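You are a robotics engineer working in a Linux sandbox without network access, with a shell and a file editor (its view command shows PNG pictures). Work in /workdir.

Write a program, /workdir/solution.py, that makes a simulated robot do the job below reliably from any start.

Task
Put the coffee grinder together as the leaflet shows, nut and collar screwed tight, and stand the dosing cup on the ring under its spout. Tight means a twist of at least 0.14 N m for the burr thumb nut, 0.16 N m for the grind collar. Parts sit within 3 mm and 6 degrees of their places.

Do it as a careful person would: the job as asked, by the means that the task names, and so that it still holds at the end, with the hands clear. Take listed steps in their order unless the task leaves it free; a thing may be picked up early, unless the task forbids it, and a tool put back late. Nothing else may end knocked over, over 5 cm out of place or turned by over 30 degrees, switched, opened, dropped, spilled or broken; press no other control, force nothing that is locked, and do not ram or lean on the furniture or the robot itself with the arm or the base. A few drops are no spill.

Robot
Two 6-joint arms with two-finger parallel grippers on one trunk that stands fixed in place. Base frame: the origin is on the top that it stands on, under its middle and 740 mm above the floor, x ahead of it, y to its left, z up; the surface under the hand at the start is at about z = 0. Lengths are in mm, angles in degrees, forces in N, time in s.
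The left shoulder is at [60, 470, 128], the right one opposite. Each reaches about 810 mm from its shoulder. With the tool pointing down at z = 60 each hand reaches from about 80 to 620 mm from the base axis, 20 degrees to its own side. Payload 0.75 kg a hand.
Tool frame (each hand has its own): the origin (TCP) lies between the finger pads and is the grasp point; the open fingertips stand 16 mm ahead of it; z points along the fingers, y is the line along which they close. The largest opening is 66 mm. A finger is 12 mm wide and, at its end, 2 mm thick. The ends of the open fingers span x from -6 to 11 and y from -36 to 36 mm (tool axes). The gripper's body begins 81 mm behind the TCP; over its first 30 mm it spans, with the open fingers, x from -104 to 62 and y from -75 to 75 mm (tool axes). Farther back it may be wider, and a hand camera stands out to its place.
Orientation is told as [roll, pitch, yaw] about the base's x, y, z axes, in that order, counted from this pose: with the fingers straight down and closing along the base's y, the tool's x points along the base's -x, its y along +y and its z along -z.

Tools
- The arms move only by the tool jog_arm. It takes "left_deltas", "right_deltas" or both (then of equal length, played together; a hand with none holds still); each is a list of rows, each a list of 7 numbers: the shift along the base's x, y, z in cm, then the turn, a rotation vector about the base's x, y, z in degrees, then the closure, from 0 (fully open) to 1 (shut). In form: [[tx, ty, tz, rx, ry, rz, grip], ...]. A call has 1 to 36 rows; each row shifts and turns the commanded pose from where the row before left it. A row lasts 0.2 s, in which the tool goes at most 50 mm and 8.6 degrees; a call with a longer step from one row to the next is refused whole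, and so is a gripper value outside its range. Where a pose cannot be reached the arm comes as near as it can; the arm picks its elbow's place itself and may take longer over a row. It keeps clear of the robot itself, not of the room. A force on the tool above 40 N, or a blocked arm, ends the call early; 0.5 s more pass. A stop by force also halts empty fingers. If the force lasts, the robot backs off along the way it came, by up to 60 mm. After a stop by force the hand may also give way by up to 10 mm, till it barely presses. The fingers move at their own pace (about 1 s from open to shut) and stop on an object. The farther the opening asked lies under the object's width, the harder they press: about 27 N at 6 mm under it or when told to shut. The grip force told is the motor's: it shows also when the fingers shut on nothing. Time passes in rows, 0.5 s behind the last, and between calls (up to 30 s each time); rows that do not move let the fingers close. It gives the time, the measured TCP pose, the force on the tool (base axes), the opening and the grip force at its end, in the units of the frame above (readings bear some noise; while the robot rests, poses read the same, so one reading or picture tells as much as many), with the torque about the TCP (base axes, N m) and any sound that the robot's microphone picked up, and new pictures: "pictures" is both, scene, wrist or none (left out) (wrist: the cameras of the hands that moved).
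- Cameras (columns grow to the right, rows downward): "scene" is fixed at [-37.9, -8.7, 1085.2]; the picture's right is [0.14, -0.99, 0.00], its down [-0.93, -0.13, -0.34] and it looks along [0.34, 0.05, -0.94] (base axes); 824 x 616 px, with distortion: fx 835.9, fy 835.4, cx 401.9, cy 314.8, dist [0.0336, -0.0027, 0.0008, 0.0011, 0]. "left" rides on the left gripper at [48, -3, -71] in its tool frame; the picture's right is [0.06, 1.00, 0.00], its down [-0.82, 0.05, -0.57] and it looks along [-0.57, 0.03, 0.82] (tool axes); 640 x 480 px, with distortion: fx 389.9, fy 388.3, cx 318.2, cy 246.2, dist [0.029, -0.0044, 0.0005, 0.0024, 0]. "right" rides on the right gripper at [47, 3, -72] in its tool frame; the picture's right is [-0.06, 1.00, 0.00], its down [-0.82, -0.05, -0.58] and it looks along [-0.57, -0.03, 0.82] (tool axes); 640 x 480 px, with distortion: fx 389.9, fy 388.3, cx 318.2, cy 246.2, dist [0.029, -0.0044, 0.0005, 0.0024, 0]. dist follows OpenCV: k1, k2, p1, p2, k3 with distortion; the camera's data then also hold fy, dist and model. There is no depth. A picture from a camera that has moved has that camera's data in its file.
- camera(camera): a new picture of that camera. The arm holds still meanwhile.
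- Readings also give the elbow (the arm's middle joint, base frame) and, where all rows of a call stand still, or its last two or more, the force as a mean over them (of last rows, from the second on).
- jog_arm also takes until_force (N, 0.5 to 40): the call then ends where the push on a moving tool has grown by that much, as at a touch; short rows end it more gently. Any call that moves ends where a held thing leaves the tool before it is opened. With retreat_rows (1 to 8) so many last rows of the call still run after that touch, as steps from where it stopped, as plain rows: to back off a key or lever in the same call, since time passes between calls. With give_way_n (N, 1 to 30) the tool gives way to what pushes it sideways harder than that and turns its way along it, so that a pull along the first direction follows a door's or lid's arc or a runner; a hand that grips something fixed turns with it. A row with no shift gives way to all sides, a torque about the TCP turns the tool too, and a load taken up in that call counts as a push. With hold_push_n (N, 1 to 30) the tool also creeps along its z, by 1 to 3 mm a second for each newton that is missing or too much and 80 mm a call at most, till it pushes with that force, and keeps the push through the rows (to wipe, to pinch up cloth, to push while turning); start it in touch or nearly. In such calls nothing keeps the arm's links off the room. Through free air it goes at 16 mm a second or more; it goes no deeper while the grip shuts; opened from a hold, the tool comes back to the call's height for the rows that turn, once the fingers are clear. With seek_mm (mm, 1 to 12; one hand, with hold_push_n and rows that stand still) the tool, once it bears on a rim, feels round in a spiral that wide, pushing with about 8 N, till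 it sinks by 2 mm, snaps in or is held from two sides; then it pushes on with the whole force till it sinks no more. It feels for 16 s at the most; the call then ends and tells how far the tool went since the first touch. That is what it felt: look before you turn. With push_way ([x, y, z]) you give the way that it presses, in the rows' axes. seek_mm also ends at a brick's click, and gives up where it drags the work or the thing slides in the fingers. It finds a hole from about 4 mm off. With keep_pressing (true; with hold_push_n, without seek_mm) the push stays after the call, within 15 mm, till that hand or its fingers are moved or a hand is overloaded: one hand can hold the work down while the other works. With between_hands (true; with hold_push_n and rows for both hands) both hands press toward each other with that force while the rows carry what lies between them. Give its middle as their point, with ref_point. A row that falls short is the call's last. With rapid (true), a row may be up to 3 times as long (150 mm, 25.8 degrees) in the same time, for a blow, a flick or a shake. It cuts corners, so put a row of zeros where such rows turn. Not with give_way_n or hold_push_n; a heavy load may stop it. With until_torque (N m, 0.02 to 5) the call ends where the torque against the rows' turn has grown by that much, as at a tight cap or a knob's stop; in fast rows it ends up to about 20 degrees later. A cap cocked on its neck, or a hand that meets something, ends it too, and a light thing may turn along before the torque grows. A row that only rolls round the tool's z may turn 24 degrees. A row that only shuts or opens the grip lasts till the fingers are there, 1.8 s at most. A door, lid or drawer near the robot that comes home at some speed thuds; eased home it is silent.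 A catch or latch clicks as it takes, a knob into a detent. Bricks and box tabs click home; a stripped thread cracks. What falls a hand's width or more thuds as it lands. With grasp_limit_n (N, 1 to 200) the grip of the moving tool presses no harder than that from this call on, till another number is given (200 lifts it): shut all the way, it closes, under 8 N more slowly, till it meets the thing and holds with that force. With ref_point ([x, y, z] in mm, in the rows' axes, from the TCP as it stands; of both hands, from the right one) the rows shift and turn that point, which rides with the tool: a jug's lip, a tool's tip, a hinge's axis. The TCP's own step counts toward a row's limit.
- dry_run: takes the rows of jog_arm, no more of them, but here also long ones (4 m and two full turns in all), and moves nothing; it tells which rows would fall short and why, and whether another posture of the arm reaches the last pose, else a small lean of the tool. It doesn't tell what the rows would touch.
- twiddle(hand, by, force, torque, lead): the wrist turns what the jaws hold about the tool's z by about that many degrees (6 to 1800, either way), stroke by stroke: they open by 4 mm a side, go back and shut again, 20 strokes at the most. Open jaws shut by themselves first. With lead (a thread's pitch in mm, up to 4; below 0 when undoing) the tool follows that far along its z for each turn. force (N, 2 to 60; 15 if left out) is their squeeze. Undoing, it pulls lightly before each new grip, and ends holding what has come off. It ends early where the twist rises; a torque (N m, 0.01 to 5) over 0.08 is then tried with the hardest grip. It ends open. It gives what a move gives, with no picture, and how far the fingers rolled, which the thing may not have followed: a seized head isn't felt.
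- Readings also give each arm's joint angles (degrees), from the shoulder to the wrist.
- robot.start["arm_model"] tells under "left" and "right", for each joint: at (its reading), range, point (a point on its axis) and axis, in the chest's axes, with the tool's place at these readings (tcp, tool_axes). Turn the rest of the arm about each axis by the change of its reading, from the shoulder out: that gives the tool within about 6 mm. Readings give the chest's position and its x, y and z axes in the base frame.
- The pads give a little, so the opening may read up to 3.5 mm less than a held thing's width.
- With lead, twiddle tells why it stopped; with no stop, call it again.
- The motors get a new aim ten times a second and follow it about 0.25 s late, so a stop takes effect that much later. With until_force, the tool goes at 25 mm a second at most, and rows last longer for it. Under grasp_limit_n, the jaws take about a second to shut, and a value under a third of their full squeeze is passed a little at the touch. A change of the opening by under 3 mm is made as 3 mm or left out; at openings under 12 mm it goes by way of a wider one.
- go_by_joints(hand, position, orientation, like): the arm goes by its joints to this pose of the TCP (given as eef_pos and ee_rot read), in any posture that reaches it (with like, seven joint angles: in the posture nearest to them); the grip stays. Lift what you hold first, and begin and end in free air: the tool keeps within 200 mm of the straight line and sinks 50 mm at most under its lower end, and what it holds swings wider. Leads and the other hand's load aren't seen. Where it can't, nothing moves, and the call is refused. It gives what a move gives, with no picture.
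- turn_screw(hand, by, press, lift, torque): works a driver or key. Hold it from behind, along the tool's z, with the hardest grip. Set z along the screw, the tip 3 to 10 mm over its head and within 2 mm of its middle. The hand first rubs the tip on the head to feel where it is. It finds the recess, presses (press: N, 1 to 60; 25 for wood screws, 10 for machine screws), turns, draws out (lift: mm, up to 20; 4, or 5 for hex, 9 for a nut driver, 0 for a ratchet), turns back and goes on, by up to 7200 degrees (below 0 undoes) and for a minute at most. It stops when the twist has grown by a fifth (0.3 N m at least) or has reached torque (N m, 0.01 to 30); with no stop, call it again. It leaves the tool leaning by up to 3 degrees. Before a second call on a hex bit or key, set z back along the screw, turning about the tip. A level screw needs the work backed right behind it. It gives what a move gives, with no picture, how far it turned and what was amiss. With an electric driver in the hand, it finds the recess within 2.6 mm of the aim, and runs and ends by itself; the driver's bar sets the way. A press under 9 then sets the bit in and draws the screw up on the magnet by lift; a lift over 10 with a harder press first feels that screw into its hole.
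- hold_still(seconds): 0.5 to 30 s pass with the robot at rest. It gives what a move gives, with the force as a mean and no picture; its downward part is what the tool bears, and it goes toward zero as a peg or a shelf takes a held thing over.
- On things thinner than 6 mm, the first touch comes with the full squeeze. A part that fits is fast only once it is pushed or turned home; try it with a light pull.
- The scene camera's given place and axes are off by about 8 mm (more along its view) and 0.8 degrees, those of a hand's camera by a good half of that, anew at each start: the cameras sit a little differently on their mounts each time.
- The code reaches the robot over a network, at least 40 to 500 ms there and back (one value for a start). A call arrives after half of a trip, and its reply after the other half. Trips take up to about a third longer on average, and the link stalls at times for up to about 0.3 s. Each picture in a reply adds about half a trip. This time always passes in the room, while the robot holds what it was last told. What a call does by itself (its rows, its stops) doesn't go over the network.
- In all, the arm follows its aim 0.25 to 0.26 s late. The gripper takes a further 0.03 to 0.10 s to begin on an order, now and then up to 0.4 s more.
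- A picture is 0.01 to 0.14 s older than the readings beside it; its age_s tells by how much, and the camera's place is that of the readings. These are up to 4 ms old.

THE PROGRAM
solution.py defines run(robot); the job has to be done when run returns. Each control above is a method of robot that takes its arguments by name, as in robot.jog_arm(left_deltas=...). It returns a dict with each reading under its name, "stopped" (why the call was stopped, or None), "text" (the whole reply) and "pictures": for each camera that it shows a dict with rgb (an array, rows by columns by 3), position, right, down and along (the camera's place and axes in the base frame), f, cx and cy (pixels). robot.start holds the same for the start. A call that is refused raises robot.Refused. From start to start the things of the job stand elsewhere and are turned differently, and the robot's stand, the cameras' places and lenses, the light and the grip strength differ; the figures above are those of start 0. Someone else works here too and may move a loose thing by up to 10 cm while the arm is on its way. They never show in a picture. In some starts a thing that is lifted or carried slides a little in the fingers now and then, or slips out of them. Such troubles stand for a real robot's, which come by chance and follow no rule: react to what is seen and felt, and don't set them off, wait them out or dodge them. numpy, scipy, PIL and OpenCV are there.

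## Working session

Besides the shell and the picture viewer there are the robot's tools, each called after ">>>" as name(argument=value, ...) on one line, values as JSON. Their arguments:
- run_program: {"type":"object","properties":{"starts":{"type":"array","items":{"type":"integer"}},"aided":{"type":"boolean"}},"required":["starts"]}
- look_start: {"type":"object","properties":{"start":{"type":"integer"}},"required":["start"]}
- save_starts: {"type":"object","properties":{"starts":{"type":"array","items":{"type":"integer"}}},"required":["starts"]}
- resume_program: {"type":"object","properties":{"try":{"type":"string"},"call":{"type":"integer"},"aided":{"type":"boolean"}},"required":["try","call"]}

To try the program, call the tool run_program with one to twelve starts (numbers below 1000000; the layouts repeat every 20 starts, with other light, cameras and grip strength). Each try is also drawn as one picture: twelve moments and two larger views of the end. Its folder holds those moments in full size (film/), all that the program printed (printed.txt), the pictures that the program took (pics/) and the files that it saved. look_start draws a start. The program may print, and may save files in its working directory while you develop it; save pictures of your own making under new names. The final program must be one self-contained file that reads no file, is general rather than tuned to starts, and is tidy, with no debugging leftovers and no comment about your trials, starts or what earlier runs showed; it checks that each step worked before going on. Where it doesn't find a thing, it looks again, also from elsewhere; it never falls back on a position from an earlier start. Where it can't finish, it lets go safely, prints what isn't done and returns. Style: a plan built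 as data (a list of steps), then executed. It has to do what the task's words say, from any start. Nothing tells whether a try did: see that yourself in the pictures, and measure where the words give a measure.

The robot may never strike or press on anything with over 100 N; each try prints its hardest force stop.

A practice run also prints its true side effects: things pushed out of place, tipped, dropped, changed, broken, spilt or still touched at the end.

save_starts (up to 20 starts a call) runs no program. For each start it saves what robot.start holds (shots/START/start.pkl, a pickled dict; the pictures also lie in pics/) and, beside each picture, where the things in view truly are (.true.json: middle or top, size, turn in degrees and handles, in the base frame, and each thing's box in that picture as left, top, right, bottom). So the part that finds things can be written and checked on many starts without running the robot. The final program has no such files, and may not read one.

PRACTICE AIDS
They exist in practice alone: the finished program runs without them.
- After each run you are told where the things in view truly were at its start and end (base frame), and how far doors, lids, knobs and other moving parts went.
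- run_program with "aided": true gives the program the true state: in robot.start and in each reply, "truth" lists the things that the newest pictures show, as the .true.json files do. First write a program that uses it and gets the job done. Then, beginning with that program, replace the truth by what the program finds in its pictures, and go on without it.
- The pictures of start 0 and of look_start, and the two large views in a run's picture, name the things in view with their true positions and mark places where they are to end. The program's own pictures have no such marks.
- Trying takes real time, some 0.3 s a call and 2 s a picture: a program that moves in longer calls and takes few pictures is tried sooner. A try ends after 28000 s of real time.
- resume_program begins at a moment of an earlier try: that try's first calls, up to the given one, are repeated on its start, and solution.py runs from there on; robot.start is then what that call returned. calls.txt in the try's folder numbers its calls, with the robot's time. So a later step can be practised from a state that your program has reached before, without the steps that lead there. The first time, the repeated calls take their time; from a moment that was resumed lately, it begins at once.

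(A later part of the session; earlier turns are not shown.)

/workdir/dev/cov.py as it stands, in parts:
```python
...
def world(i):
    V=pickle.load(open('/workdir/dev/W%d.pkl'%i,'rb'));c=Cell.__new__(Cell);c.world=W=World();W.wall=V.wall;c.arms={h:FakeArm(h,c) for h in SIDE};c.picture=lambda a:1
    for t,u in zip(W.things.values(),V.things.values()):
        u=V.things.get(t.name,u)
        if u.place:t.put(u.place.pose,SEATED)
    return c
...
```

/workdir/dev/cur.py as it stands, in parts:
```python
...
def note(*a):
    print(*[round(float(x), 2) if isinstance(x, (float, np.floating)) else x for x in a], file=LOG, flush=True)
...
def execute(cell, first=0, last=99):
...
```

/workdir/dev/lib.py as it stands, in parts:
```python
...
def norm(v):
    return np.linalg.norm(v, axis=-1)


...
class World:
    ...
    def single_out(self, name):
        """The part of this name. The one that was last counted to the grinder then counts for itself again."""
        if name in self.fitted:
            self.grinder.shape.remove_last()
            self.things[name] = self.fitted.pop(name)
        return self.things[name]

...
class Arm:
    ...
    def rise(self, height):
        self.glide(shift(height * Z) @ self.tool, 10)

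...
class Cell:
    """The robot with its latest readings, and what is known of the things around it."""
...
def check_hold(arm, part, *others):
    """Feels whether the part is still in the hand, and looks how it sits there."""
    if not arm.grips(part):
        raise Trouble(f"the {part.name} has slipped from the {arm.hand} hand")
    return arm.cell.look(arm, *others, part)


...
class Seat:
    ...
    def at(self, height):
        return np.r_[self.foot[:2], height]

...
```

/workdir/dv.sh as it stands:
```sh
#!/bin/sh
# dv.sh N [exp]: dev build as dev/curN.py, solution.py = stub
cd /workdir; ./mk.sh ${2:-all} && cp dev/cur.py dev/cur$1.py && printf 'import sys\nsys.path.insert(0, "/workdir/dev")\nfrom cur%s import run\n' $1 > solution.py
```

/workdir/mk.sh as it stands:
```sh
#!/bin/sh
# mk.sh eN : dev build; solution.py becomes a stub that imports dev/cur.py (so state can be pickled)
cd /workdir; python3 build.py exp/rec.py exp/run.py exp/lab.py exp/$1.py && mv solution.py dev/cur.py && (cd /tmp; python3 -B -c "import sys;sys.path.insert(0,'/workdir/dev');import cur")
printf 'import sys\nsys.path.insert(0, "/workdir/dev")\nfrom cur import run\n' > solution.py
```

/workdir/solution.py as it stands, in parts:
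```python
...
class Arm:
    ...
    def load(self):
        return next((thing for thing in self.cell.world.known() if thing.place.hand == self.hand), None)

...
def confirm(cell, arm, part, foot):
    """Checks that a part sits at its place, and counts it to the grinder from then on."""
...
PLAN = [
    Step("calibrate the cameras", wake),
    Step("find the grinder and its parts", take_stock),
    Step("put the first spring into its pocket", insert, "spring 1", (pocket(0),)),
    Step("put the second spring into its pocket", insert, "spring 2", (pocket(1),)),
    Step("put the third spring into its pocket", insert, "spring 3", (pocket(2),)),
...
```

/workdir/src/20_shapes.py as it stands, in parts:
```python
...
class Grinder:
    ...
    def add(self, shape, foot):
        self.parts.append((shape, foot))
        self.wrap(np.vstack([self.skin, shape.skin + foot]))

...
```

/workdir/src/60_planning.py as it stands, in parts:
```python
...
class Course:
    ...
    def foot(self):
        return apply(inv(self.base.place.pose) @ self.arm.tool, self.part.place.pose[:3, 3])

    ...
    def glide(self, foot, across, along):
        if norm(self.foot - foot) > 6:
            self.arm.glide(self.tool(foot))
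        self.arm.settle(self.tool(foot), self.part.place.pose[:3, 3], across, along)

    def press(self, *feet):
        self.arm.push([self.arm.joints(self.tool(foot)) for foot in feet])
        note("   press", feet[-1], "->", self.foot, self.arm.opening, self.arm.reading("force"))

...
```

```bash
cd /workdir; grep -n "KEPT" runs/072_start455/log.txt; cat src/40_world.py | sed -n 1,244p
```

```text
6:KEPT s1 call 12 t 20.7
36:KEPT s2 call 63 t 164.5
76:KEPT s3 call 99 t 240.7
116:KEPT s4 call 138 t 325.4
185:KEPT s5 call 220 t 509.1
230:KEPT s6 call 263 t 595.6
359:KEPT s7 call 672 t 1340.2
630:KEPT s8 call 912 t 1869.0
716:KEPT s9 call 1325 t 2538.9
754:KEPT s10 call 1362 t 2616.3
793:KEPT s11 call 1396 t 2693.0
843:KEPT s12 call 1443 t 2808.2
853:KEPT s13 call 1449 t 2821.8


# ---------------------------------------------------------------- the map

SHOVED, SEATED, LOOSE = spread(4, .01, .01, 2), spread(.7, 1, 1, .01), spread(3.5, 4, 5, .01)


class Place:
    """One stay of a thing: its pose in the world, or in the tool frame of the hand that holds it.

    sigma tells how well the pose was known at first, and drift how the thing may stray from it later.
    """

    def __init__(self, shape, pose, sigma, drift=SHOVED, hand=None):
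        self.shape, self.pose, self.expected = shape, pose, pose
        self.sigma, self.drift, self.hand, self.likeness = sigma, drift, hand, None


@dataclass(eq=False)
class Thing:
    """A thing with its colours. A part has handles, each a height and a width; a second one serves to right it."""
    name: str
    shape: object
    colours: list
    handles: tuple = ((0, 0),)
    squeeze: float = 200
    righting: bool = False
    place: Place = None
    last_spot: np.ndarray = field(default_factory=lambda: np.zeros(3))
    taken_from: np.ndarray = None
    left_by: tuple = None
    misses: tuple = ()
    reviews: int = 0
    times_moved: int = 0

    @property
    def pinch(self):
        return self.handles[self.righting][0]

    @property
    def width(self):
        return self.handles[self.righting][1]

    @property
    def middle(self):
        return apply(self.place.pose, self.shape.centre)

    def put(self, pose, sigma, drift=SHOVED, hand=None):
        self.place = Place(self.shape, pose, sigma, drift, hand)
        return self

    def hold(self, hand, pose, shift_sigma, pivot_sigma):
        self.put(pose, np.array([shift_sigma, .25, shift_sigma, .6 * DEG, pivot_sigma * DEG, 1e-4]), None, hand)


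def inventory():
    """The things, in the order in which they are sought. A colour bounds brightness, greenness and warmth."""
    red = (-2, 1), (-1, -.24), (.1, 1)
    white = (.15, 1), (-.16, -.05), (-.02, .12)
    pine = (-.2, 1), (-.15, -.02), (.13, .32)
    blue = (-2, 1), (-.3, .05), (-1, -.14)
    black = (-3, -.55), (-.2, -.01), (-.07, .07)
    oak = (-.6, 1), (-.15, -.01), (.17, .4)
    amber = (-1.1, -.25), (-.15, .01), (.08, .32)
    brass = (-1, 1), (.02, .4), (.2, .7)
    steel = (-.9, 1), (-.2, -.05), (-.06, .06)
    dim = (-2, -.22), (-.2, .04), (-.06, .06)
    return [
        Thing("grinder", Grinder(), [red]),
        Thing("leaflet", Leaflet(), [white]),
        Thing("ring burr", RING, [blue], [(25.5, 57.5)]),
        Thing("collar", COLLAR, [black], [(44.5, 57.5)]),
        Thing("lid", LID, [oak], [(19, 17.7), (4, 58)]),
        Thing("spring block", Box([0, 0, 8], [75, 22, 8], 1), [pine]),
        Thing("hopper", HOPPER, [amber], [(56, 57.5)], squeeze=15),
        Thing("cup", CUP, [steel], [(42, 54)], squeeze=15),
        Thing("thumb nut", NUT, [brass], [(8.5, 19.9)]),
        Thing("cone burr", CONE, [steel, dim], [(26, 17.7)]),
        *(Thing(f"spring {number}", SPRING, [steel], [(20, 9.6)]) for number in (1, 2, 3)),
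    ]


@dataclass
class Sight:
    hand: str
    joints: dict
    place: Place
    pose: np.ndarray
    rows: np.ndarray
    values: np.ndarray


class World:
    """The things and the rigs, adjusted together to everything that the cameras have seen."""
    JITTER = spread(.25, .25, .05, .05)

    def __init__(self):
        self.rigs = {hand: Rig(hand) for hand in SIDE}
        self.things, self.fitted, self.sights = {thing.name: thing for thing in inventory()}, {}, []
        self.slots = {hand: 18 * i + np.arange(18) for i, hand in enumerate(SIDE)}
        self.covariance = np.diag(np.tile(Rig.SIGMA, 2) ** 2)
        self.grinder, self.wall = self.things["grinder"], 640

    def count_to_grinder(self, part, foot):
        self.grinder.shape.add(part.shape, foot)
        self.fitted[part.name] = self.things.pop(part.name)

    def single_out(self, name):
        """The part of this name. The one that was last counted to the grinder then counts for itself again."""
        if name in self.fitted:
            self.grinder.shape.remove_last()
            self.things[name] = self.fitted.pop(name)
        return self.things[name]

    def pose(self, place, joints):
        return self.rigs[place.hand].tool(joints[place.hand]) @ place.pose if place.hand else place.pose

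    def camera(self, picture):
        rig = self.rigs[picture.hand]
        return rig.tool(picture.joints[picture.hand]) @ rig.mount

    def predict(self, hand, joints, place):
        """A place's pose in a camera's frame, and its slopes for the errors of both rigs."""
        rig, slopes = self.rigs[hand], np.zeros((6, 36))
        if place.hand == hand:
            seen = inv(rig.mount) @ place.pose
        else:
            pose, (tool, twists) = self.pose(place, joints), rig.twists(joints[hand])
            seen, into = inv(tool @ rig.mount) @ pose, adjoint(inv(pose))
            slopes[:, self.slots[hand][:12]] = -into @ twists
            if place.hand:
                slopes[:, self.slots[place.hand][:12]] = into @ self.rigs[place.hand].twists(joints[place.hand])[1]
        slopes[:, self.slots[hand][12:]] = -adjoint(inv(seen))
        return seen, slopes

    def noise(self, hand, place, seen):
        """What a single picture may differ by from the map, through the readings and the shape's flaws."""
        shape, flaw = place.shape, place.shape.flaw
        sizing = np.r_[shape.centre - inv(seen)[:3, 3], 0, 0, 0] * flaw / shape.widest
        jitter = adjoint(inv(seen)) * self.JITTER * (place.hand != hand)
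        misfit = adjoint(shift(shape.centre)) * spread(flaw / 1.5, flaw * 2, 70 * flaw / shape.radius, .1)
        return np.outer(sizing, sizing) + jitter @ jitter.T + misfit @ misfit.T

    def expect(self, picture, place):
        """Where a place should be in the camera's frame, with the covariance of that."""
        seen, slopes = self.predict(picture.hand, picture.joints, place)
        if place in self.slots:
            index, slopes = np.r_[:36, self.slots[place]], np.hstack([slopes, np.eye(6)])
            doubt = slopes @ self.covariance[np.ix_(index, index)] @ slopes.T
        else:
            doubt = slopes @ self.covariance[:36, :36] @ slopes.T + np.diag(place.sigma ** 2)
        return seen, 2 * doubt + self.noise(picture.hand, place, seen)

    def known(self, *but):
        return [thing for thing in self.things.values() if thing.place and thing not in but]

    def blockers(self, picture, but):
        view = inv(self.camera(picture))
        return [(thing.shape, view @ self.pose(thing.place, picture.joints)) for thing in self.known(but)]

    def record(self, picture, place, fit):
        noise = self.noise(picture.hand, place, fit.pose)
        whiten = np.linalg.inv(np.linalg.cholesky(np.eye(6) + fit.rows @ noise @ fit.rows.T))
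        self.sights.append(Sight(picture.hand, picture.joints, place, fit.pose,
                                 whiten @ fit.rows, whiten @ fit.values))
        if place not in self.slots:
            self.slots[place] = len(self.covariance) + np.arange(6)
            self.covariance = block_diag(self.covariance, np.diag(place.sigma ** 2))

    def adjust(self, rounds=2):
        """Robust Gauss-Newton steps over all rigs and places."""
        places = list(self.slots)[2:]
        weight = np.concatenate([Rig.SIGMA] * 2 + [place.sigma for place in places]) ** -2.
        for _ in range(rounds):
            departure = np.concatenate([rig.errors for rig in self.rigs.values()]
                                       + [log(inv(place.expected) @ place.pose) for place in places])
            normal, pull = np.diag(weight), -weight * departure
            for sight in self.sights:
                seen, slopes = self.predict(sight.hand, sight.joints, sight.place)
                miss = sight.values - sight.rows @ log(inv(sight.pose) @ seen)
                rows, index = sight.rows @ np.hstack([slopes, np.eye(6)]), np.r_[:36, self.slots[sight.place]]
                trust = 1 / np.sqrt(1 + miss @ miss / 9)
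                normal[np.ix_(index, index)] += trust * rows.T @ rows
                pull[index] += trust * rows.T @ miss
            self.covariance = np.linalg.inv(normal)
            step = self.covariance @ pull
            for hand, rig in self.rigs.items():
                rig.correct(rig.errors + step[self.slots[hand]])
            for place in places:
                place.pose = place.pose @ exp(step[self.slots[place]])

    def fit(self, picture, thing, place=None):
        """Fits a thing's edges near where it is expected; None if too little of it shows."""
        place = place or thing.place
        seen, covariance = self.expect(picture, place)
        if isinstance(thing.shape, Coil) and abs(self.pose(place, picture.joints)[2, 2]) < .3:
            picture = picture.hues
        return locate(picture, thing.shape, [seen], covariance, self.blockers(picture, thing))

    def sight(self, picture, thing, least=.5):
        """Enters a picture of a thing in the map; returns the fit, or None if there is no good one."""
        fit = self.fit(picture, thing)
        if fit is None or fit.support < least:
            return None
        self.record(picture, thing.place, fit)
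        return fit

    def follow(self, picture, thing):
        """Corrects the map by a picture of a thing. True: it shows; False: it is gone; None: no telling."""
        old = thing.place
        if old.hand == picture.hand:
            return self.follow_load(picture, thing)
        places = [old] if old.drift is None else [old, Place(thing.shape, old.pose, old.drift, old.drift)]
        options = [(fit, place) for place in places if (fit := self.fit(picture, thing, place))]
        note("     follow", picture.hand, thing.name, [(round(f.support, 2), round(f.surprise, 1), f.count) for f, _ in options])
        if not options:
            return None
        fit, place = max(options, key=lambda option: option[0].merit + .05 * (option[1] is old))
        if fit.support < .5:
            return None if fit.support > .36 or fit.count < 25 else False
        thing.place = place
        self.record(picture, place, fit)
        self.adjust(1 + (place is not old))
        note("       moved" if place is not old else "       same", log(inv(places[-1].expected) @ place.pose) / [1, 1, 1, DEG, DEG, DEG])
        return True

    def follow_load(self, picture, part):
        """Follows a part in the camera's own hand, where it looks the same for as long as it does not slide."""
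        old, steady = part.place, False
        if old.likeness:
            old.likeness.drop_hidden(self.blockers(picture, part))
        if old.likeness and len(old.likeness.points) > 50:
            slide, merit, unmoved = old.likeness.track(picture)
            steady = .12 < merit < unmoved + .1
            note("     track" if steady else "     SLID", part.name, slide, merit, unmoved)
            if not steady:
                doubt = .4 * norm(slide * (1, 1, .6, .2)) + 12 * max(.35 - merit, 0)
                motion = old.likeness.motions(slide[None] * (merit > .5))[0]
                part.hold(old.hand, old.pose @ motion, .5 + doubt, 1 + 2 * doubt)
        if not steady and not isinstance(part.shape, Coil) and self.sight(picture, part):
            self.adjust()
        seen = self.predict(picture.hand, picture.joints, part.place)[0]
        part.place.likeness = Likeness(picture, part.shape, seen, part.pinch * Z)
        return steady
```

```bash
cd /workdir; cat > exp/ledge.py <<'EOF'
# test harness: resumed after spring 3 fell onto the grinder's top
class U(pickle.Unpickler):
    def find_class(s, m, n):
        return globals()[n] if m.startswith('cur') else super().find_class(m, n)
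def go(rec):
    cell=U(open('/workdir/runs/072_start455/s5.pkl','rb')).load();cell.robot=rec;cell.reply={**cell.reply,**rec.start}
    part=cell.world.single_out('spring 3')
    try: confirm(cell,cell.arms['right'],part,PLAN[4].details[0].foot);note('CONFIRMED?')
    except Trouble as t: note('TROUBLE',t)
    if 'spring 3' in cell.world.things: execute(cell,4,6)
EOF
sed -n 160,186p runs/072_start455/log.txt | cut -c1-200; ./dv.sh 67 ledge; cat solution.py
```

```text
   settle 1 [ 0.15 -1.46  0.09]
     follow right grinder [(np.float64(0.81), 1.9, 119), (np.float64(0.81), 1.5, 119)]
       same [ 0.1  -0.    0.    0.    0.    0.02]
     track spring 3 [0. 0. 0. 0.] 0.77 0.77
  lined up [ 21.79 -11.81 153.47] [True, True] T: inG true [ 22.1 -11.1 167. ] est [ 21.9 -11.7 166.4] tilt 1 yaw 163.0
   settle 8 [ 0.53  0.22 -1.34]
   press [ 20.78 -12.   140.25] -> [ 18.41  -8.15 145.26] 8.6 [3.6, 3.7, 15.7]
     SLID spring 3 [-0.5  0.   0.9  1.8] 0.63 0.26
   press [ 20.78 -12.   138.05] -> [ 18.56  -9.11 145.77] 8.6 [-5.1, -8.8, 6.3]
     SLID spring 3 [-0.   0.   0.3  0. ] 0.79 0.62
   press [ 20.78 -12.   137.07] -> [ 17.57  -9.23 145.18] 8.6 [-4.2, -8.1, 5.1]
     SLID spring 3 [-0.1  0.   0.7  2. ] 0.69 0.2
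   press [ 20.78 -12.   135.87] -> [ 18.21  -9.62 145.58] 8.6 [-6.4, -8.5, 6.8]
     track spring 3 [-0.   0.   0.1  0. ] 0.83 0.82
   press [ 20.78 -12.   134.58] -> [ 17.33  -9.3  144.6 ] 8.6 [-5.7, -11.0, 7.4]
     SLID spring 3 [-0.1   0.05  1.    3.6 ] 0.64 0.06
  STOP right stopped in row 10 (right hand): it sank and bears again, or is held from two sides; the commanded pose is now the measured one ["right joints allow a turn about the tool's z of: [170.0, -
   seek -> [ 22.85 -15.03 135.36] ['the right tool went since the first touch: [-3.3, -6.0, -9.9]', 'stopped in row 10 (right hand): it sank and bears again, or is held from two sides; the commanded p
     SLID spring 3 [-0.  -0.2  1.5 -0.8] 0.24 -0.03
  lowered [ 22.81 -15.06 135.37] 5 T: inG true [ 23.3 -14.6 157. ] est [ 22.6 -14.6 148.3] tilt 30 yaw 154.0
     follow right grinder [(np.float64(0.78), 0.9, 264), (np.float64(0.78), 0.7, 264)]
       same [ 0.29 -0.43  0.    0.   -0.   -0.27]
     follow right spring 3 [(np.float64(0.6), 3.2, 18)]
       same [-0.66 -0.04  0.52  0.06 -0.46 -0.  ]
  sits spring 3 [-1.2   0.47  0.52] 0.46 T: inG true [ 46.6 -43.6 132. ] est [ 19.5 -11.5 146.5] tilt 90 yaw 144.0
KEPT s5 call 220 t 509.1
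== slide the cone burr onto the shaft t 509.1
import sys
sys.path.insert(0, "/workdir/dev")
from cur67 import run
```

>>> resume_program(try="072_start455", call=220, aided=true)

```text
start 455: the program ran to its end; ended at 1230 s after 292 calls; force stops 0; side effects: none; picture: runs/073_start455/film.png
truly, at the start (base frame, mm): coffee grinder middle [241.0, -151.0, 85.0], turned -75.0 degrees; burr spring middle [314.0, 224.0, 13.0], turned -35.0 degrees; burr spring middle [342.0, 125.0, 13.0], turned 92.0 degrees; burr spring middle [357.0, 284.0, 13.0], turned -156.0 degrees; cone burr middle [170.0, 169.0, 17.0], turned 113.0 degrees; ring burr middle [458.0, 37.0, 15.0], turned -68.0 degrees; bean hopper middle [462.0, -235.0, 34.0], turned 96.0 degrees; hopper lid middle [230.0, -304.0, 14.0], turned -173.0 degrees; dosing cup middle [427.0, -135.0, 29.0], turned -180.0 degrees; burr thumb nut middle [351.0, 1.0, 8.0], turned 79.0 degrees; grind collar middle [335.0, -365.0, 26.0], turned -19.0 degrees; grinder leaflet middle [579.0, 310.0, 133.0], turned -91.0 degrees; spring block middle [420.0, 175.0, 8.0], turned -90.0 degrees
truly, at the end (base frame, mm): coffee grinder middle [241.0, -151.0, 85.0], turned -75.0 degrees; burr spring middle [252.0, -127.0, 146.0], turned 15.0 degrees; burr spring middle [292.0, -137.0, 146.0], turned 141.0 degrees; burr spring middle [262.0, -167.0, 146.0], turned -81.0 degrees; cone burr middle [268.0, -144.0, 144.0], turned 95.0 degrees; ring burr middle [458.0, 37.0, 15.0], turned -68.0 degrees; bean hopper middle [462.0, -235.0, 34.0], turned 96.0 degrees; hopper lid middle [230.0, -304.0, 14.0], turned -173.0 degrees; dosing cup middle [427.0, -135.0, 29.0], turned -180.0 degrees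; burr thumb nut middle [351.0, 1.0, 8.0], turned 79.0 degrees; grind collar middle [335.0, -365.0, 26.0], turned -19.0 degrees; grinder leaflet middle [579.0, 310.0, 133.0], turned -91.0 degrees; spring block middle [420.0, 175.0, 8.0], turned -90.0 degrees
done
```

```bash
cd /workdir; grep -v "follow\|  same\|moved" runs/073_start455/log.txt | cut -c1-220 | head -90
```

```text
   coil 0.3 0.04
   coil 0.55 0.07
   coil 0.4 0.09
   coil 0.15 0.07
   coil 0.27 0.1
  FORGET spring 3 [ 262.46 -170.82  147.15]
TROUBLE the spring 3 does not sit right
== put the third spring into its pocket t 535.2
     spring 3 0.37 [747.37 590.67   4.99] [0. 1. 0.] 0.71 0
     spring 3 0.37 [748.71 590.11   4.99] [-0.26  0.97  0.  ] 0.69 0
     spring 3 0.37 [734.8  603.57   4.99] [1. 0. 0.] 0.69 0
     spring 3 0.37 [751.04 589.11   4.99] [-0.26  0.97  0.  ] 0.7 0
     spring 3 0.37 [760.16 594.24   4.99] [-0.97  0.26  0.  ] 0.69 0
     spring 3 0.37 [736.03 590.63   4.99] [0.87 0.5  0.  ] 0.7 0
     spring 3 0.37 [746.71 588.17   4.99] [0. 1. 0.] 0.71 0
     spring 3 0.37 [752.54 589.61   4.99] [-0.26  0.97  0.  ] 0.69 0
     spring 3 0.37 [760.16 592.74   4.99] [-0.97  0.26  0.  ] 0.68 0
     spring 3 0.23 [ 239.75 -207.79  127.  ] [0. 0. 1.] 0.72 0
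     spring 3 0.37 [ 226.75 -211.91  131.99] [0.87 0.5  0.  ] 0.74 0
     spring 3 0.37 [ 230.3  -214.08  131.99] [0.71 0.71 0.  ] 0.92 0
     spring 3 0.37 [ 231.97 -216.63  131.99] [0.5  0.87 0.  ] 0.89 0
     spring 3 0.37 [ 232.59 -216.92  131.99] [0.26 0.97 0.  ] 0.8 0
     spring 3 0.3 [ 231.3  -214.16  132.02] [ 0.63  0.77 -0.  ] 0.9 0
     spring 3 0.29 [ 234.59 -210.62  127.  ] [0. 0. 1.] 0.7 0
     spring 3 0.33 [ 230.63 -214.08  131.99] [0.71 0.71 0.  ] 0.92 0
     spring 3 0.33 [ 235.3  -216.13  131.99] [0.5  0.87 0.  ] 0.92 0
  FOUND spring 3 [ 239.48 -203.68  132.04] [0.6 0.8 0. ] T: inG true [ 46.6 -43.6 132. ] est [ 46.1 -43.1 131.8] tilt 90 yaw 144.0
  grasp spring 3 11.36 ('right', 27.6, 36, array([ 0.59,  0.57, -0.57]))
DISTURBED spring 3 300 call 128
   backing ring burr 0.79
   backing collar 0.76
   backing lid 0.75
   backing spring block 0.81
   backing hopper 0.69
   backing cup 0.69
   backing thumb nut 0.79
   backing cone burr 0.8
== put the third spring into its pocket t 928.1
  grasp spring 3 11.37 ('right', 27.6, 36, array([ 0.58,  0.58, -0.57]))
DISTURBED spring 3 300 call 169
   backing ring burr 0.79
   backing collar 0.76
   backing lid 0.75
   backing spring block 0.81
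   backing hopper 0.68
   backing cup 0.69
   backing thumb nut 0.79
   backing cone burr 0.79
== put the third spring into its pocket t 1039.1
  grasp spring 3 11.39 ('right', 27.6, 36, array([ 0.58,  0.58, -0.57]))
   settle 1 [-0.35  0.31  0.37]
  grip 8.4 25.7 T: inG true [ 45.8 -42.4 132. ] est [ 46.  -43.4 131.8] tilt 90 yaw 142.0
     track spring 3 [-0.1  0.  -0.   0.8] 0.8 0.77
  held 8.4 T: inG true [ 44.1 -45.  186. ] est [ 43.3 -44.8 185.8] tilt 89 yaw 143.0
     SLID spring 3 [-0.    0.15 -1.   -1.  ] 0.38 -0.38
   settle 1 [-0.15  0.79 -0.67]
     track spring 3 [-0.   0.  -0.  -0.2] 0.73 0.73
  lined up [ 20.15 -12.09 152.11] [True, True] T: inG true [ 19.9 -11.6 166. ] est [ 20.1 -12.1 165. ] tilt 179 yaw -80.0
   settle 1 [ 0.21  0.11 -0.67]
   press [ 20.78 -12.   141.6 ] -> [ 21.49 -12.06 140.42] 8.4 [-0.5, -2.1, -0.5]
   press [ 20.78 -12.   133.42] -> [ 21.34 -12.31 133.  ] 8.4 [1.8, 1.4, 4.8]
     track spring 3 [0. 0. 0. 0.] 0.69 0.69
  lowered [ 21.39 -12.44 132.71] 0 T: inG true [ 20.9 -11.9 146. ] est [ 21.4 -12.4 145.6] tilt 179 yaw -81.0
   coil 0.74 0.3
  sits spring 3 [-0.1  -0.25 -0.34] 0.29 T: inG true [ 20.9 -11.9 146. ] est [ 20.7 -12.3 145.7] tilt 180 yaw -81.0
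KEPT s5 call 245 t 1137.2
== slide the cone burr onto the shaft t 1137.2
  grasp cone burr 7.25 ('right', 35.7, 28, array([ 0.09,  0.46, -0.88]))
   settle 5 [-0.69  0.61  0.57]
  grip 17.0 25.9 T: inG true [-326.2  -13.1   17. ] est [-327.6  -14.5   16.9] tilt 0 yaw 113.0
     track cone burr [-0.   0.  -0.   0.2] 0.8 0.8
  held 17.0 T: est-true [ 2.3 -3.3 -0.3] tilt 0 yaw 113.0
     track cone burr [0. 0. 0. 0.] 0.88 0.88
   settle 1 [-0.   -0.08  0.94]
     track cone burr [-0.   0.  -0.   0.2] 0.89 0.89
  lined up [  0.2   -0.3  177.06] [True, True] T: inG true [  1.2  -0.4 194. ] est [  0.3  -0.3 194.1] tilt 1 yaw 94.0
   settle 3 [0.2  0.3  0.13]
   press [  0.    0.  164.8] -> [ -0.08   0.53 164.73] 17.0 [3.1, 2.1, 4.1]
   press [  0.     0.   157.73] -> [ -0.01   0.15 159.43] 17.0 [1.8, 2.9, 5.0]
   press [  0.     0.   152.43] -> [ -0.27   0.73 154.33] 17.0 [0.3, 1.1, 5.3]
   press [  0.     0.   147.33] -> [ -0.08   0.49 148.54] 17.0 [0.8, 1.9, 5.4]
   press [  0.     0.   141.54] -> [ -0.49   0.74 143.54] 17.0 [0.0, 1.8, 4.7]
   press [  0.     0.   136.54] -> [ -0.09   0.2  138.46] 17.0 [1.7, 2.3, 3.9]
   press [  0.     0.   131.46] -> [ -0.43   0.57 133.16] 17.0 [1.2, 0.8, 4.9]
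   press [  0.     0.   126.16] -> [ -0.32   0.82 127.85] 17.0 [0.3, 0.1, 4.2]
     track cone burr [ 0.   -0.05  0.2   0.  ] 0.4 0.37
  lowered [ -0.21   0.83 127.44] 0 T: inG true [  0.5   0.9 144. ] est [ -0.3   0.9 144.4] tilt 0 yaw 95.0
  sits cone burr [ 0.47 -0.33 -0.1 ] 0.28 T: inG true [  0.2  -0.1 144. ] est [  0.4  -0.3 143.8] tilt 0 yaw 95.0
KEPT s6 call 291 t 1226.8
real 465.77 calls 292
```

```bash
cd /workdir; cat > exp/beside.py <<'EOF'
# test harness: the first press of every part is aimed off its seat
DICE=np.random.default_rng(int(time.time()*1000)%2**31);STAGED=set()
def enter(cell, course, seat):
    beside = 0 * Z
    if course.part.name not in STAGED:
        STAGED.add(course.part.name);a=DICE.uniform(0,6.283);beside=5*DICE.uniform(1.3,3)*np.array([np.cos(a),np.sin(a),0]);note('STAGED',-beside/5)
    for _ in range(4):
        course.glide(seat.at(seat.rim + 2.5) - beside / 5, .45, 1)
        course.press(seat.at(seat.rim - 4.5) - beside / 5)
        beside = (course.foot - seat.foot) * (1, 1, 0)
        if course.foot[2] < seat.rim - 2 or norm(beside) < 1.8:
            return
        note("  BESIDE", beside)
        course.arm.rise(7)
        check_hold(course.arm, course.part, cell.world.grinder)
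def go(rec):
    execute(Cell(rec),0,6)
EOF
./dv.sh 68 beside; sed -n 150,237p src/60_planning.py
```

```text
        if total < best and (total := total + best_course(arm, part, hold, goals)[0]) < best:
            best, chosen = total, grasp
    note("  grasp", part.name, best, chosen and (chosen.arm.hand, chosen.opening, round(bearing(-chosen.grip[[2, 0], 2] * (1, -1))), chosen.on(part)[:3, 2]))
    return chosen


def free_spots(world, part):
    """Some clear spots on the table that both arms reach."""
    room = Room(world, "left", RESTING, FULL_OPENING, [part])
    spots = np.array(list(product(range(165, 500, 15), range(-300, 301, 15), [0])), float)
    gaps = np.minimum(room.distance(spots + 20 * Z) - part.shape.widest, 130)
    cost = np.max([norm(spots - rig.shoulder) for rig in world.rigs.values()], axis=0) - 2 * gaps
    cost[gaps < 35], chosen = np.inf, []
    while len(chosen) < 4 and np.isfinite(cost.min()):
        chosen.append(spots[cost.argmin()])
        cost[norm(spots - chosen[-1]) < 70] = np.inf
    return chosen


def table_goal(pose):
    return Goal(Thing("table", None, []).put(pose, None), np.outer((LIFT, 6, 1.5), pose[2, :3]))


def table_goals(world, part):
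    """Lists of goals on the table: standing, then leaning and lying with the top towards the robot."""
    spots = free_spots(world, part)
    for lean, yaws in ((0, [0]), (60, [120, 180, 240]), (90, [120, 180, 240])):
        yield [table_goal(shift(spot) @ resting(part.shape, turn(Z, yaw) @ turn(Y, lean)))
               for spot in spots for yaw in yaws]


@dataclass
class Stroke:
    """The spins about the grinder's axis through which an arm turns a part that sits at this height."""
    arm: Arm
    grip: np.ndarray
    spins: np.ndarray
    height: float
    spin: float = None

    def tool(self, spin):
        return self.arm.cell.world.grinder.place.pose @ shift(self.height * Z) @ turn(Z, spin) @ self.grip

    def postures(self, first, last):
        self.spin = last
        spins = np.linspace(first, last, 2 + int(abs(last - first) / 6))[1:]
        return [self.arm.joints(self.tool(spin)) for spin in spins]

    def twists(self, split=1):
        """Turns step by step, and yields the twist after each step."""
        spins = np.linspace(*self.spins[[0, -1]], 1 + split * (len(self.spins) - 1))
        for first, last in zip(spins, spins[1:]):
            self.arm.push(self.postures(first, last), 20)
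            yield self.arm.reading("ft_torque")[2]


def best_stroke(cell, part, height, end):
    """The longest stroke for a part whose foot goes down the grinder's axis from a height to its end."""
    options = []
    for tilt, arm in product((0, 10, 20, 28, 36, 44, 52), cell.arms.values()):
        room, hold = planning_room(arm, part, part.width + 10), grip(part.pinch, tilt)
        efforts = efforts_round(arm, room, cell.world.grinder, np.outer((end, height), Z), hold)
        for start in range(len(SPINS)):
            run = np.roll(efforts[::-1], start + 1)[:71]
            count = np.cumprod(run < np.min(efforts) + 4).sum()
            if count > 8:
                stroke = Stroke(arm, hold, SPINS[start] - SPINS[:count:2], height)
                options.append((count / 2 - tilt / 7 - run[:count].mean(), stroke))
    if not options:
        raise Trouble(f"neither arm can turn the {part.name}")
    return max(options, key=itemgetter(0))[1]


VIEW_OPTIONS = sorted(product((0, 40, 90, 160), range(-180, 180, 20), (0, -12, 12, -24, 24, -40)),
                      key=lambda option: abs(np.array(option)) @ (1 / 35, 1 / 30, 1 / 12))


def viewpoint(arm, target, distance, yaw, tilt):
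    """The free posture nearest to this view from which the camera sees a target, or None."""
    room = arm.room()
    for farther, turned, tipped in VIEW_OPTIONS:
        pose = tool_pose(0 * Z, yaw + turned, tilt + tipped)
        camera = pose @ arm.rig.mount
        q = arm.rig.joints(shift(target - apply(camera, (distance + farther) * Z)) @ pose)
        if comfort(q) >= 0 and room.clearance(q)[0] > 28:
            if room.distance(target - np.outer(range(50, int(distance + farther), 10), camera[:3, 2])).min() > 3:
                return q
    return None
```

>>> run_program(starts=[455,442,444,451,452,456,457,458], aided=true)

```text
start 455: the program ran to its end; ended at 616 s after 291 calls; force stops 0; side effects: none; picture: runs/074_start455/film.png
truly, at the start (base frame, mm): coffee grinder middle [241.0, -151.0, 85.0], turned -75.0 degrees; burr spring middle [314.0, 224.0, 13.0], turned -35.0 degrees; burr spring middle [342.0, 125.0, 13.0], turned 92.0 degrees; burr spring middle [357.0, 284.0, 13.0], turned -156.0 degrees; cone burr middle [170.0, 169.0, 17.0], turned 113.0 degrees; ring burr middle [458.0, 37.0, 15.0], turned -68.0 degrees; bean hopper middle [462.0, -235.0, 34.0], turned 96.0 degrees; hopper lid middle [230.0, -304.0, 14.0], turned -173.0 degrees; dosing cup middle [427.0, -135.0, 29.0], turned -180.0 degrees; burr thumb nut middle [351.0, 1.0, 8.0], turned 79.0 degrees; grind collar middle [335.0, -365.0, 26.0], turned -19.0 degrees; grinder leaflet middle [579.0, 310.0, 133.0], turned -91.0 degrees; spring block middle [420.0, 175.0, 8.0], turned -90.0 degrees
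truly, at the end (base frame, mm): coffee grinder middle [241.0, -151.0, 85.0], turned -75.0 degrees; burr spring middle [252.0, -127.0, 146.0], turned 47.0 degrees; burr spring middle [292.0, -138.0, 146.0], turned 158.0 degrees; burr spring middle [262.0, -167.0, 146.0], turned -145.0 degrees; cone burr middle [268.0, -144.0, 144.0], turned 93.0 degrees; ring burr middle [458.0, 37.0, 15.0], turned -68.0 degrees; bean hopper middle [462.0, -235.0, 34.0], turned 96.0 degrees; hopper lid middle [230.0, -304.0, 14.0], turned -173.0 degrees; dosing cup middle [427.0, -135.0, 29.0], turned -180.0 degrees; burr thumb nut middle [351.0, 1.0, 8.0], turned 79.0 degrees; grind collar middle [335.0, -365.0, 26.0], turned -19.0 degrees; grinder leaflet middle [579.0, 310.0, 133.0], turned -91.0 degrees; spring block middle [420.0, 175.0, 8.0], turned -90.0 degrees
done

start 442: the program ran to its end; ended at 431 s after 250 calls; force stops 0; side effects: none; picture: runs/074_start442/film.png
truly, at the start (base frame, mm): coffee grinder middle [280.0, 3.0, 85.0], turned -84.0 degrees; burr spring middle [400.0, 246.0, 13.0], turned -124.0 degrees; burr spring middle [247.0, 252.0, 13.0], turned -135.0 degrees; burr spring middle [483.0, -44.0, 13.0], turned 105.0 degrees; cone burr middle [382.0, 175.0, 17.0], turned 143.0 degrees; ring burr middle [224.0, 176.0, 15.0], turned 127.0 degrees; bean hopper middle [180.0, -171.0, 34.0], turned 78.0 degrees; hopper lid middle [41.0, -290.0, 14.0], turned -1.0 degrees; dosing cup middle [78.0, -93.0, 29.0], turned -10.0 degrees; burr thumb nut middle [278.0, 465.0, 8.0], turned 140.0 degrees; grind collar middle [284.0, -370.0, 26.0], turned -22.0 degrees; spring block middle [320.0, 225.0, 8.0], turned -90.0 degrees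; grinder leaflet middle [547.0, 327.0, 133.0], turned -91.0 degrees
truly, at the end (base frame, mm): coffee grinder middle [280.0, 3.0, 85.0], turned -84.0 degrees; burr spring middle [298.0, -17.0, 146.0], turned 161.0 degrees; burr spring middle [332.0, 8.0, 146.0], turned -169.0 degrees; burr spring middle [294.0, 25.0, 146.0], turned 68.0 degrees; cone burr middle [308.0, 6.0, 144.0], turned 131.0 degrees; ring burr middle [224.0, 176.0, 15.0], turned 127.0 degrees; bean hopper middle [180.0, -171.0, 34.0], turned 78.0 degrees; hopper lid middle [41.0, -290.0, 14.0], turned -1.0 degrees; dosing cup middle [78.0, -93.0, 29.0], turned -10.0 degrees; burr thumb nut middle [278.0, 465.0, 8.0], turned 140.0 degrees; grind collar middle [284.0, -370.0, 26.0], turned -22.0 degrees; spring block middle [320.0, 225.0, 8.0], turned -90.0 degrees; grinder leaflet middle [547.0, 327.0, 133.0], turned -91.0 degrees
done

start 444: the program ran to its end; ended at 454 s after 248 calls; force stops 0; side effects: none; picture: runs/074_start444/film.png
truly, at the start (base frame, mm): coffee grinder middle [201.0, 65.0, 85.0], turned 179.0 degrees; burr spring middle [-5.0, 256.0, 13.0], turned -105.0 degrees; burr spring middle [61.0, 224.0, 13.0], turned 119.0 degrees; burr spring middle [157.0, 210.0, 13.0], turned 74.0 degrees; cone burr middle [213.0, -146.0, 17.0], turned 89.0 degrees; ring burr middle [224.0, 423.0, 15.0], turned 59.0 degrees; bean hopper middle [284.0, -333.0, 34.0], turned 44.0 degrees; hopper lid middle [115.0, -217.0, 14.0], turned -100.0 degrees; dosing cup middle [123.0, -122.0, 29.0], turned 113.0 degrees; burr thumb nut middle [181.0, 354.0, 8.0], turned -63.0 degrees; grind collar middle [385.0, -203.0, 26.0], turned 163.0 degrees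; grinder leaflet middle [494.0, 249.0, 133.0], turned -84.0 degrees; spring block middle [270.0, 275.0, 8.0], turned -90.0 degrees
truly, at the end (base frame, mm): coffee grinder middle [201.0, 65.0, 85.0], turned 179.0 degrees; burr spring middle [222.0, 49.0, 146.0], turned -124.0 degrees; burr spring middle [201.0, 13.0, 146.0], turned 121.0 degrees; burr spring middle [180.0, 50.0, 146.0], turned 73.0 degrees; cone burr middle [201.0, 37.0, 144.0], turned 112.0 degrees; ring burr middle [224.0, 423.0, 15.0], turned 59.0 degrees; bean hopper middle [284.0, -333.0, 34.0], turned 44.0 degrees; hopper lid middle [115.0, -217.0, 14.0], turned -100.0 degrees; dosing cup middle [123.0, -122.0, 29.0], turned 113.0 degrees; burr thumb nut middle [181.0, 354.0, 8.0], turned -63.0 degrees; grind collar middle [385.0, -203.0, 26.0], turned 163.0 degrees; spring block middle [270.0, 275.0, 8.0], turned -90.0 degrees; grinder leaflet middle [494.0, 249.0, 133.0], turned -84.0 degrees
done

start 451: the program ran to its end; ended at 417 s after 231 calls; force stops 0; side effects: none; picture: runs/074_start451/film.png
truly, at the start (base frame, mm): coffee grinder middle [325.0, 116.0, 85.0], turned 92.0 degrees; burr spring middle [180.0, 73.0, 13.0], turned 104.0 degrees; burr spring middle [297.0, 227.0, 13.0], turned 58.0 degrees; burr spring middle [447.0, 217.0, 13.0], turned -178.0 degrees; cone burr middle [193.0, 280.0, 17.0], turned 106.0 degrees; ring burr middle [290.0, 296.0, 15.0], turned 128.0 degrees; bean hopper middle [444.0, -182.0, 34.0], turned -28.0 degrees; hopper lid middle [503.0, 40.0, 14.0], turned -49.0 degrees; dosing cup middle [170.0, -30.0, 29.0], turned -53.0 degrees; grind collar middle [330.0, -195.0, 26.0], turned 98.0 degrees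; spring block middle [370.0, 275.0, 8.0], turned -90.0 degrees; grinder leaflet middle [606.0, 360.0, 133.0], turned -92.0 degrees
truly, at the end (base frame, mm): coffee grinder middle [325.0, 116.0, 85.0], turned 92.0 degrees; burr spring middle [274.0, 114.0, 146.0], turned 51.0 degrees; burr spring middle [310.0, 95.0, 146.0], turned 63.0 degrees; burr spring middle [308.0, 137.0, 146.0], turned 156.0 degrees; cone burr middle [298.0, 115.0, 144.0], turned 138.0 degrees; ring burr middle [290.0, 296.0, 15.0], turned 128.0 degrees; bean hopper middle [444.0, -182.0, 34.0], turned -28.0 degrees; hopper lid middle [503.0, 40.0, 14.0], turned -49.0 degrees; dosing cup middle [170.0, -30.0, 29.0], turned -53.0 degrees; burr thumb nut middle [59.0, 298.0, 8.0], turned 11.0 degrees; grind collar middle [330.0, -195.0, 26.0], turned 98.0 degrees; spring block middle [370.0, 275.0, 8.0], turned -90.0 degrees; grinder leaflet middle [606.0, 360.0, 133.0], turned -92.0 degrees
done

start 452: the program ran to its end; ended at 438 s after 234 calls; force stops 0; side effects: none; picture: runs/074_start452/film.png
truly, at the start (base frame, mm): coffee grinder middle [232.0, 35.0, 85.0], turned -90.0 degrees; burr spring middle [384.0, 141.0, 13.0], turned -2.0 degrees; burr spring middle [428.0, 269.0, 13.0], turned -61.0 degrees; burr spring middle [415.0, 374.0, 13.0], turned -26.0 degrees; cone burr middle [67.0, 40.0, 17.0], turned 175.0 degrees; ring burr middle [217.0, 256.0, 15.0], turned 62.0 degrees; bean hopper middle [169.0, -86.0, 34.0], turned 112.0 degrees; hopper lid middle [476.0, 6.0, 14.0], turned -7.0 degrees; dosing cup middle [250.0, -265.0, 29.0], turned 35.0 degrees; burr thumb nut middle [39.0, 147.0, 8.0], turned 78.0 degrees; grind collar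 middle [444.0, -263.0, 26.0], turned -77.0 degrees; spring block middle [320.0, 275.0, 8.0], turned -90.0 degrees; grinder leaflet middle [554.0, 323.0, 133.0], turned -92.0 degrees
truly, at the end (base frame, mm): coffee grinder middle [232.0, 35.0, 85.0], turned -90.0 degrees; burr spring middle [248.0, 15.0, 146.0], turned -41.0 degrees; burr spring middle [284.0, 36.0, 146.0], turned -132.0 degrees; burr spring middle [248.0, 55.0, 146.0], turned -77.0 degrees; cone burr middle [260.0, 35.0, 144.0], turned -94.0 degrees; bean hopper middle [169.0, -86.0, 34.0], turned 112.0 degrees; hopper lid middle [476.0, 6.0, 14.0], turned -7.0 degrees; dosing cup middle [250.0, -265.0, 29.0], turned 35.0 degrees; burr thumb nut middle [39.0, 147.0, 8.0], turned 78.0 degrees; grind collar middle [444.0, -263.0, 26.0], turned -77.0 degrees; spring block middle [320.0, 275.0, 8.0], turned -90.0 degrees; grinder leaflet middle [554.0, 323.0, 133.0], turned -92.0 degrees
done

start 456: the program ran to its end; ended at 408 s after 227 calls; force stops 0; side effects: none; picture: runs/074_start456/film.png
truly, at the start (base frame, mm): coffee grinder middle [219.0, 111.0, 85.0], turned -18.0 degrees; burr spring middle [400.0, -85.0, 13.0], turned 1.0 degrees; burr spring middle [385.0, 198.0, 13.0], turned -22.0 degrees; burr spring middle [493.0, 114.0, 13.0], turned -2.0 degrees; cone burr middle [243.0, -110.0, 17.0], turned -8.0 degrees; ring burr middle [394.0, 362.0, 15.0], turned 177.0 degrees; bean hopper middle [120.0, -278.0, 34.0], turned -48.0 degrees; hopper lid middle [633.0, -78.0, 14.0], turned 100.0 degrees; dosing cup middle [419.0, -151.0, 29.0], turned 102.0 degrees; burr thumb nut middle [453.0, 14.0, 8.0], turned 44.0 degrees; grind collar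 middle [395.0, -283.0, 26.0], turned 30.0 degrees; spring block middle [420.0, 225.0, 8.0], turned -90.0 degrees
truly, at the end (base frame, mm): coffee grinder middle [219.0, 111.0, 85.0], turned -18.0 degrees; burr spring middle [236.0, 160.0, 146.0], turned -2.0 degrees; burr spring middle [243.0, 120.0, 146.0], turned -62.0 degrees; burr spring middle [204.0, 133.0, 146.0], turned -66.0 degrees; cone burr middle [228.0, 137.0, 144.0], turned -8.0 degrees; ring burr middle [394.0, 362.0, 15.0], turned 177.0 degrees; bean hopper middle [120.0, -278.0, 34.0], turned -48.0 degrees; hopper lid middle [633.0, -78.0, 14.0], turned 100.0 degrees; dosing cup middle [419.0, -151.0, 29.0], turned 102.0 degrees; burr thumb nut middle [453.0, 14.0, 8.0], turned 44.0 degrees; grind collar middle [395.0, -283.0, 26.0], turned 30.0 degrees; spring block middle [420.0, 225.0, 8.0], turned -90.0 degrees; grinder leaflet middle [584.0, 385.0, 133.0], turned -97.0 degrees
done

start 457: the program ran to its end; ended at 415 s after 255 calls; force stops 0; side effects: none; picture: runs/074_start457/film.png
truly, at the start (base frame, mm): coffee grinder middle [433.0, -40.0, 85.0], turned 12.0 degrees; burr spring middle [357.0, 222.0, 13.0], turned 0.0 degrees; burr spring middle [466.0, 166.0, 13.0], turned -117.0 degrees; burr spring middle [264.0, 103.0, 13.0], turned 127.0 degrees; cone burr middle [388.0, 332.0, 17.0], turned 73.0 degrees; ring burr middle [252.0, 418.0, 15.0], turned 48.0 degrees; bean hopper middle [366.0, -218.0, 34.0], turned -133.0 degrees; hopper lid middle [253.0, -57.0, 14.0], turned 5.0 degrees; dosing cup middle [603.0, -169.0, 29.0], turned -115.0 degrees; burr thumb nut middle [311.0, 198.0, 8.0], turned 145.0 degrees; grind collar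 middle [373.0, -345.0, 26.0], turned -94.0 degrees; spring block middle [420.0, 225.0, 8.0], turned -90.0 degrees
truly, at the end (base frame, mm): coffee grinder middle [433.0, -40.0, 85.0], turned 12.0 degrees; burr spring middle [410.0, -29.0, 146.0], turned -79.0 degrees; burr spring middle [450.0, -21.0, 146.0], turned -138.0 degrees; burr spring middle [422.0, 11.0, 146.0], turned 132.0 degrees; cone burr middle [428.0, -13.0, 144.0], turned 110.0 degrees; ring burr middle [253.0, 470.0, 15.0], turned 49.0 degrees; bean hopper middle [366.0, -218.0, 34.0], turned -133.0 degrees; hopper lid middle [253.0, -57.0, 14.0], turned 5.0 degrees; dosing cup middle [603.0, -169.0, 29.0], turned -115.0 degrees; burr thumb nut middle [311.0, 198.0, 8.0], turned 145.0 degrees; grind collar middle [373.0, -345.0, 26.0], turned -94.0 degrees; spring block middle [420.0, 225.0, 8.0], turned -90.0 degrees
done

start 458: the program ran to its end; ended at 468 s after 252 calls; force stops 0; side effects: none; picture: runs/074_start458/film.png
truly, at the start (base frame, mm): coffee grinder middle [244.0, 28.0, 85.0], turned 95.0 degrees; burr spring middle [501.0, 349.0, 13.0], turned 27.0 degrees; burr spring middle [311.0, 249.0, 13.0], turned 88.0 degrees; burr spring middle [363.0, 333.0, 13.0], turned -38.0 degrees; cone burr middle [166.0, 280.0, 17.0], turned 132.0 degrees; ring burr middle [238.0, 490.0, 15.0], turned -25.0 degrees; bean hopper middle [477.0, -161.0, 34.0], turned 46.0 degrees; hopper lid middle [239.0, -226.0, 14.0], turned 97.0 degrees; dosing cup middle [432.0, 118.0, 29.0], turned -37.0 degrees; burr thumb nut middle [477.0, 254.0, 8.0], turned -108.0 degrees; grind collar middle [477.0, -2.0, 26.0], turned -44.0 degrees; spring block middle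 [420.0, 325.0, 8.0], turned -90.0 degrees; grinder leaflet middle [644.0, 367.0, 133.0], turned -94.0 degrees
truly, at the end (base frame, mm): coffee grinder middle [244.0, 28.0, 85.0], turned 95.0 degrees; burr spring middle [226.0, 46.0, 146.0], turned -6.0 degrees; burr spring middle [230.0, 5.0, 146.0], turned 75.0 degrees; burr spring middle [192.0, 23.0, 146.0], turned -89.0 degrees; cone burr middle [216.0, 25.0, 144.0], turned 107.0 degrees; ring burr middle [238.0, 490.0, 15.0], turned -25.0 degrees; bean hopper middle [477.0, -161.0, 34.0], turned 46.0 degrees; hopper lid middle [239.0, -226.0, 14.0], turned 97.0 degrees; dosing cup middle [432.0, 118.0, 29.0], turned -37.0 degrees; burr thumb nut middle [477.0, 254.0, 8.0], turned -108.0 degrees; spring block middle [420.0, 325.0, 8.0], turned -90.0 degrees
done
```

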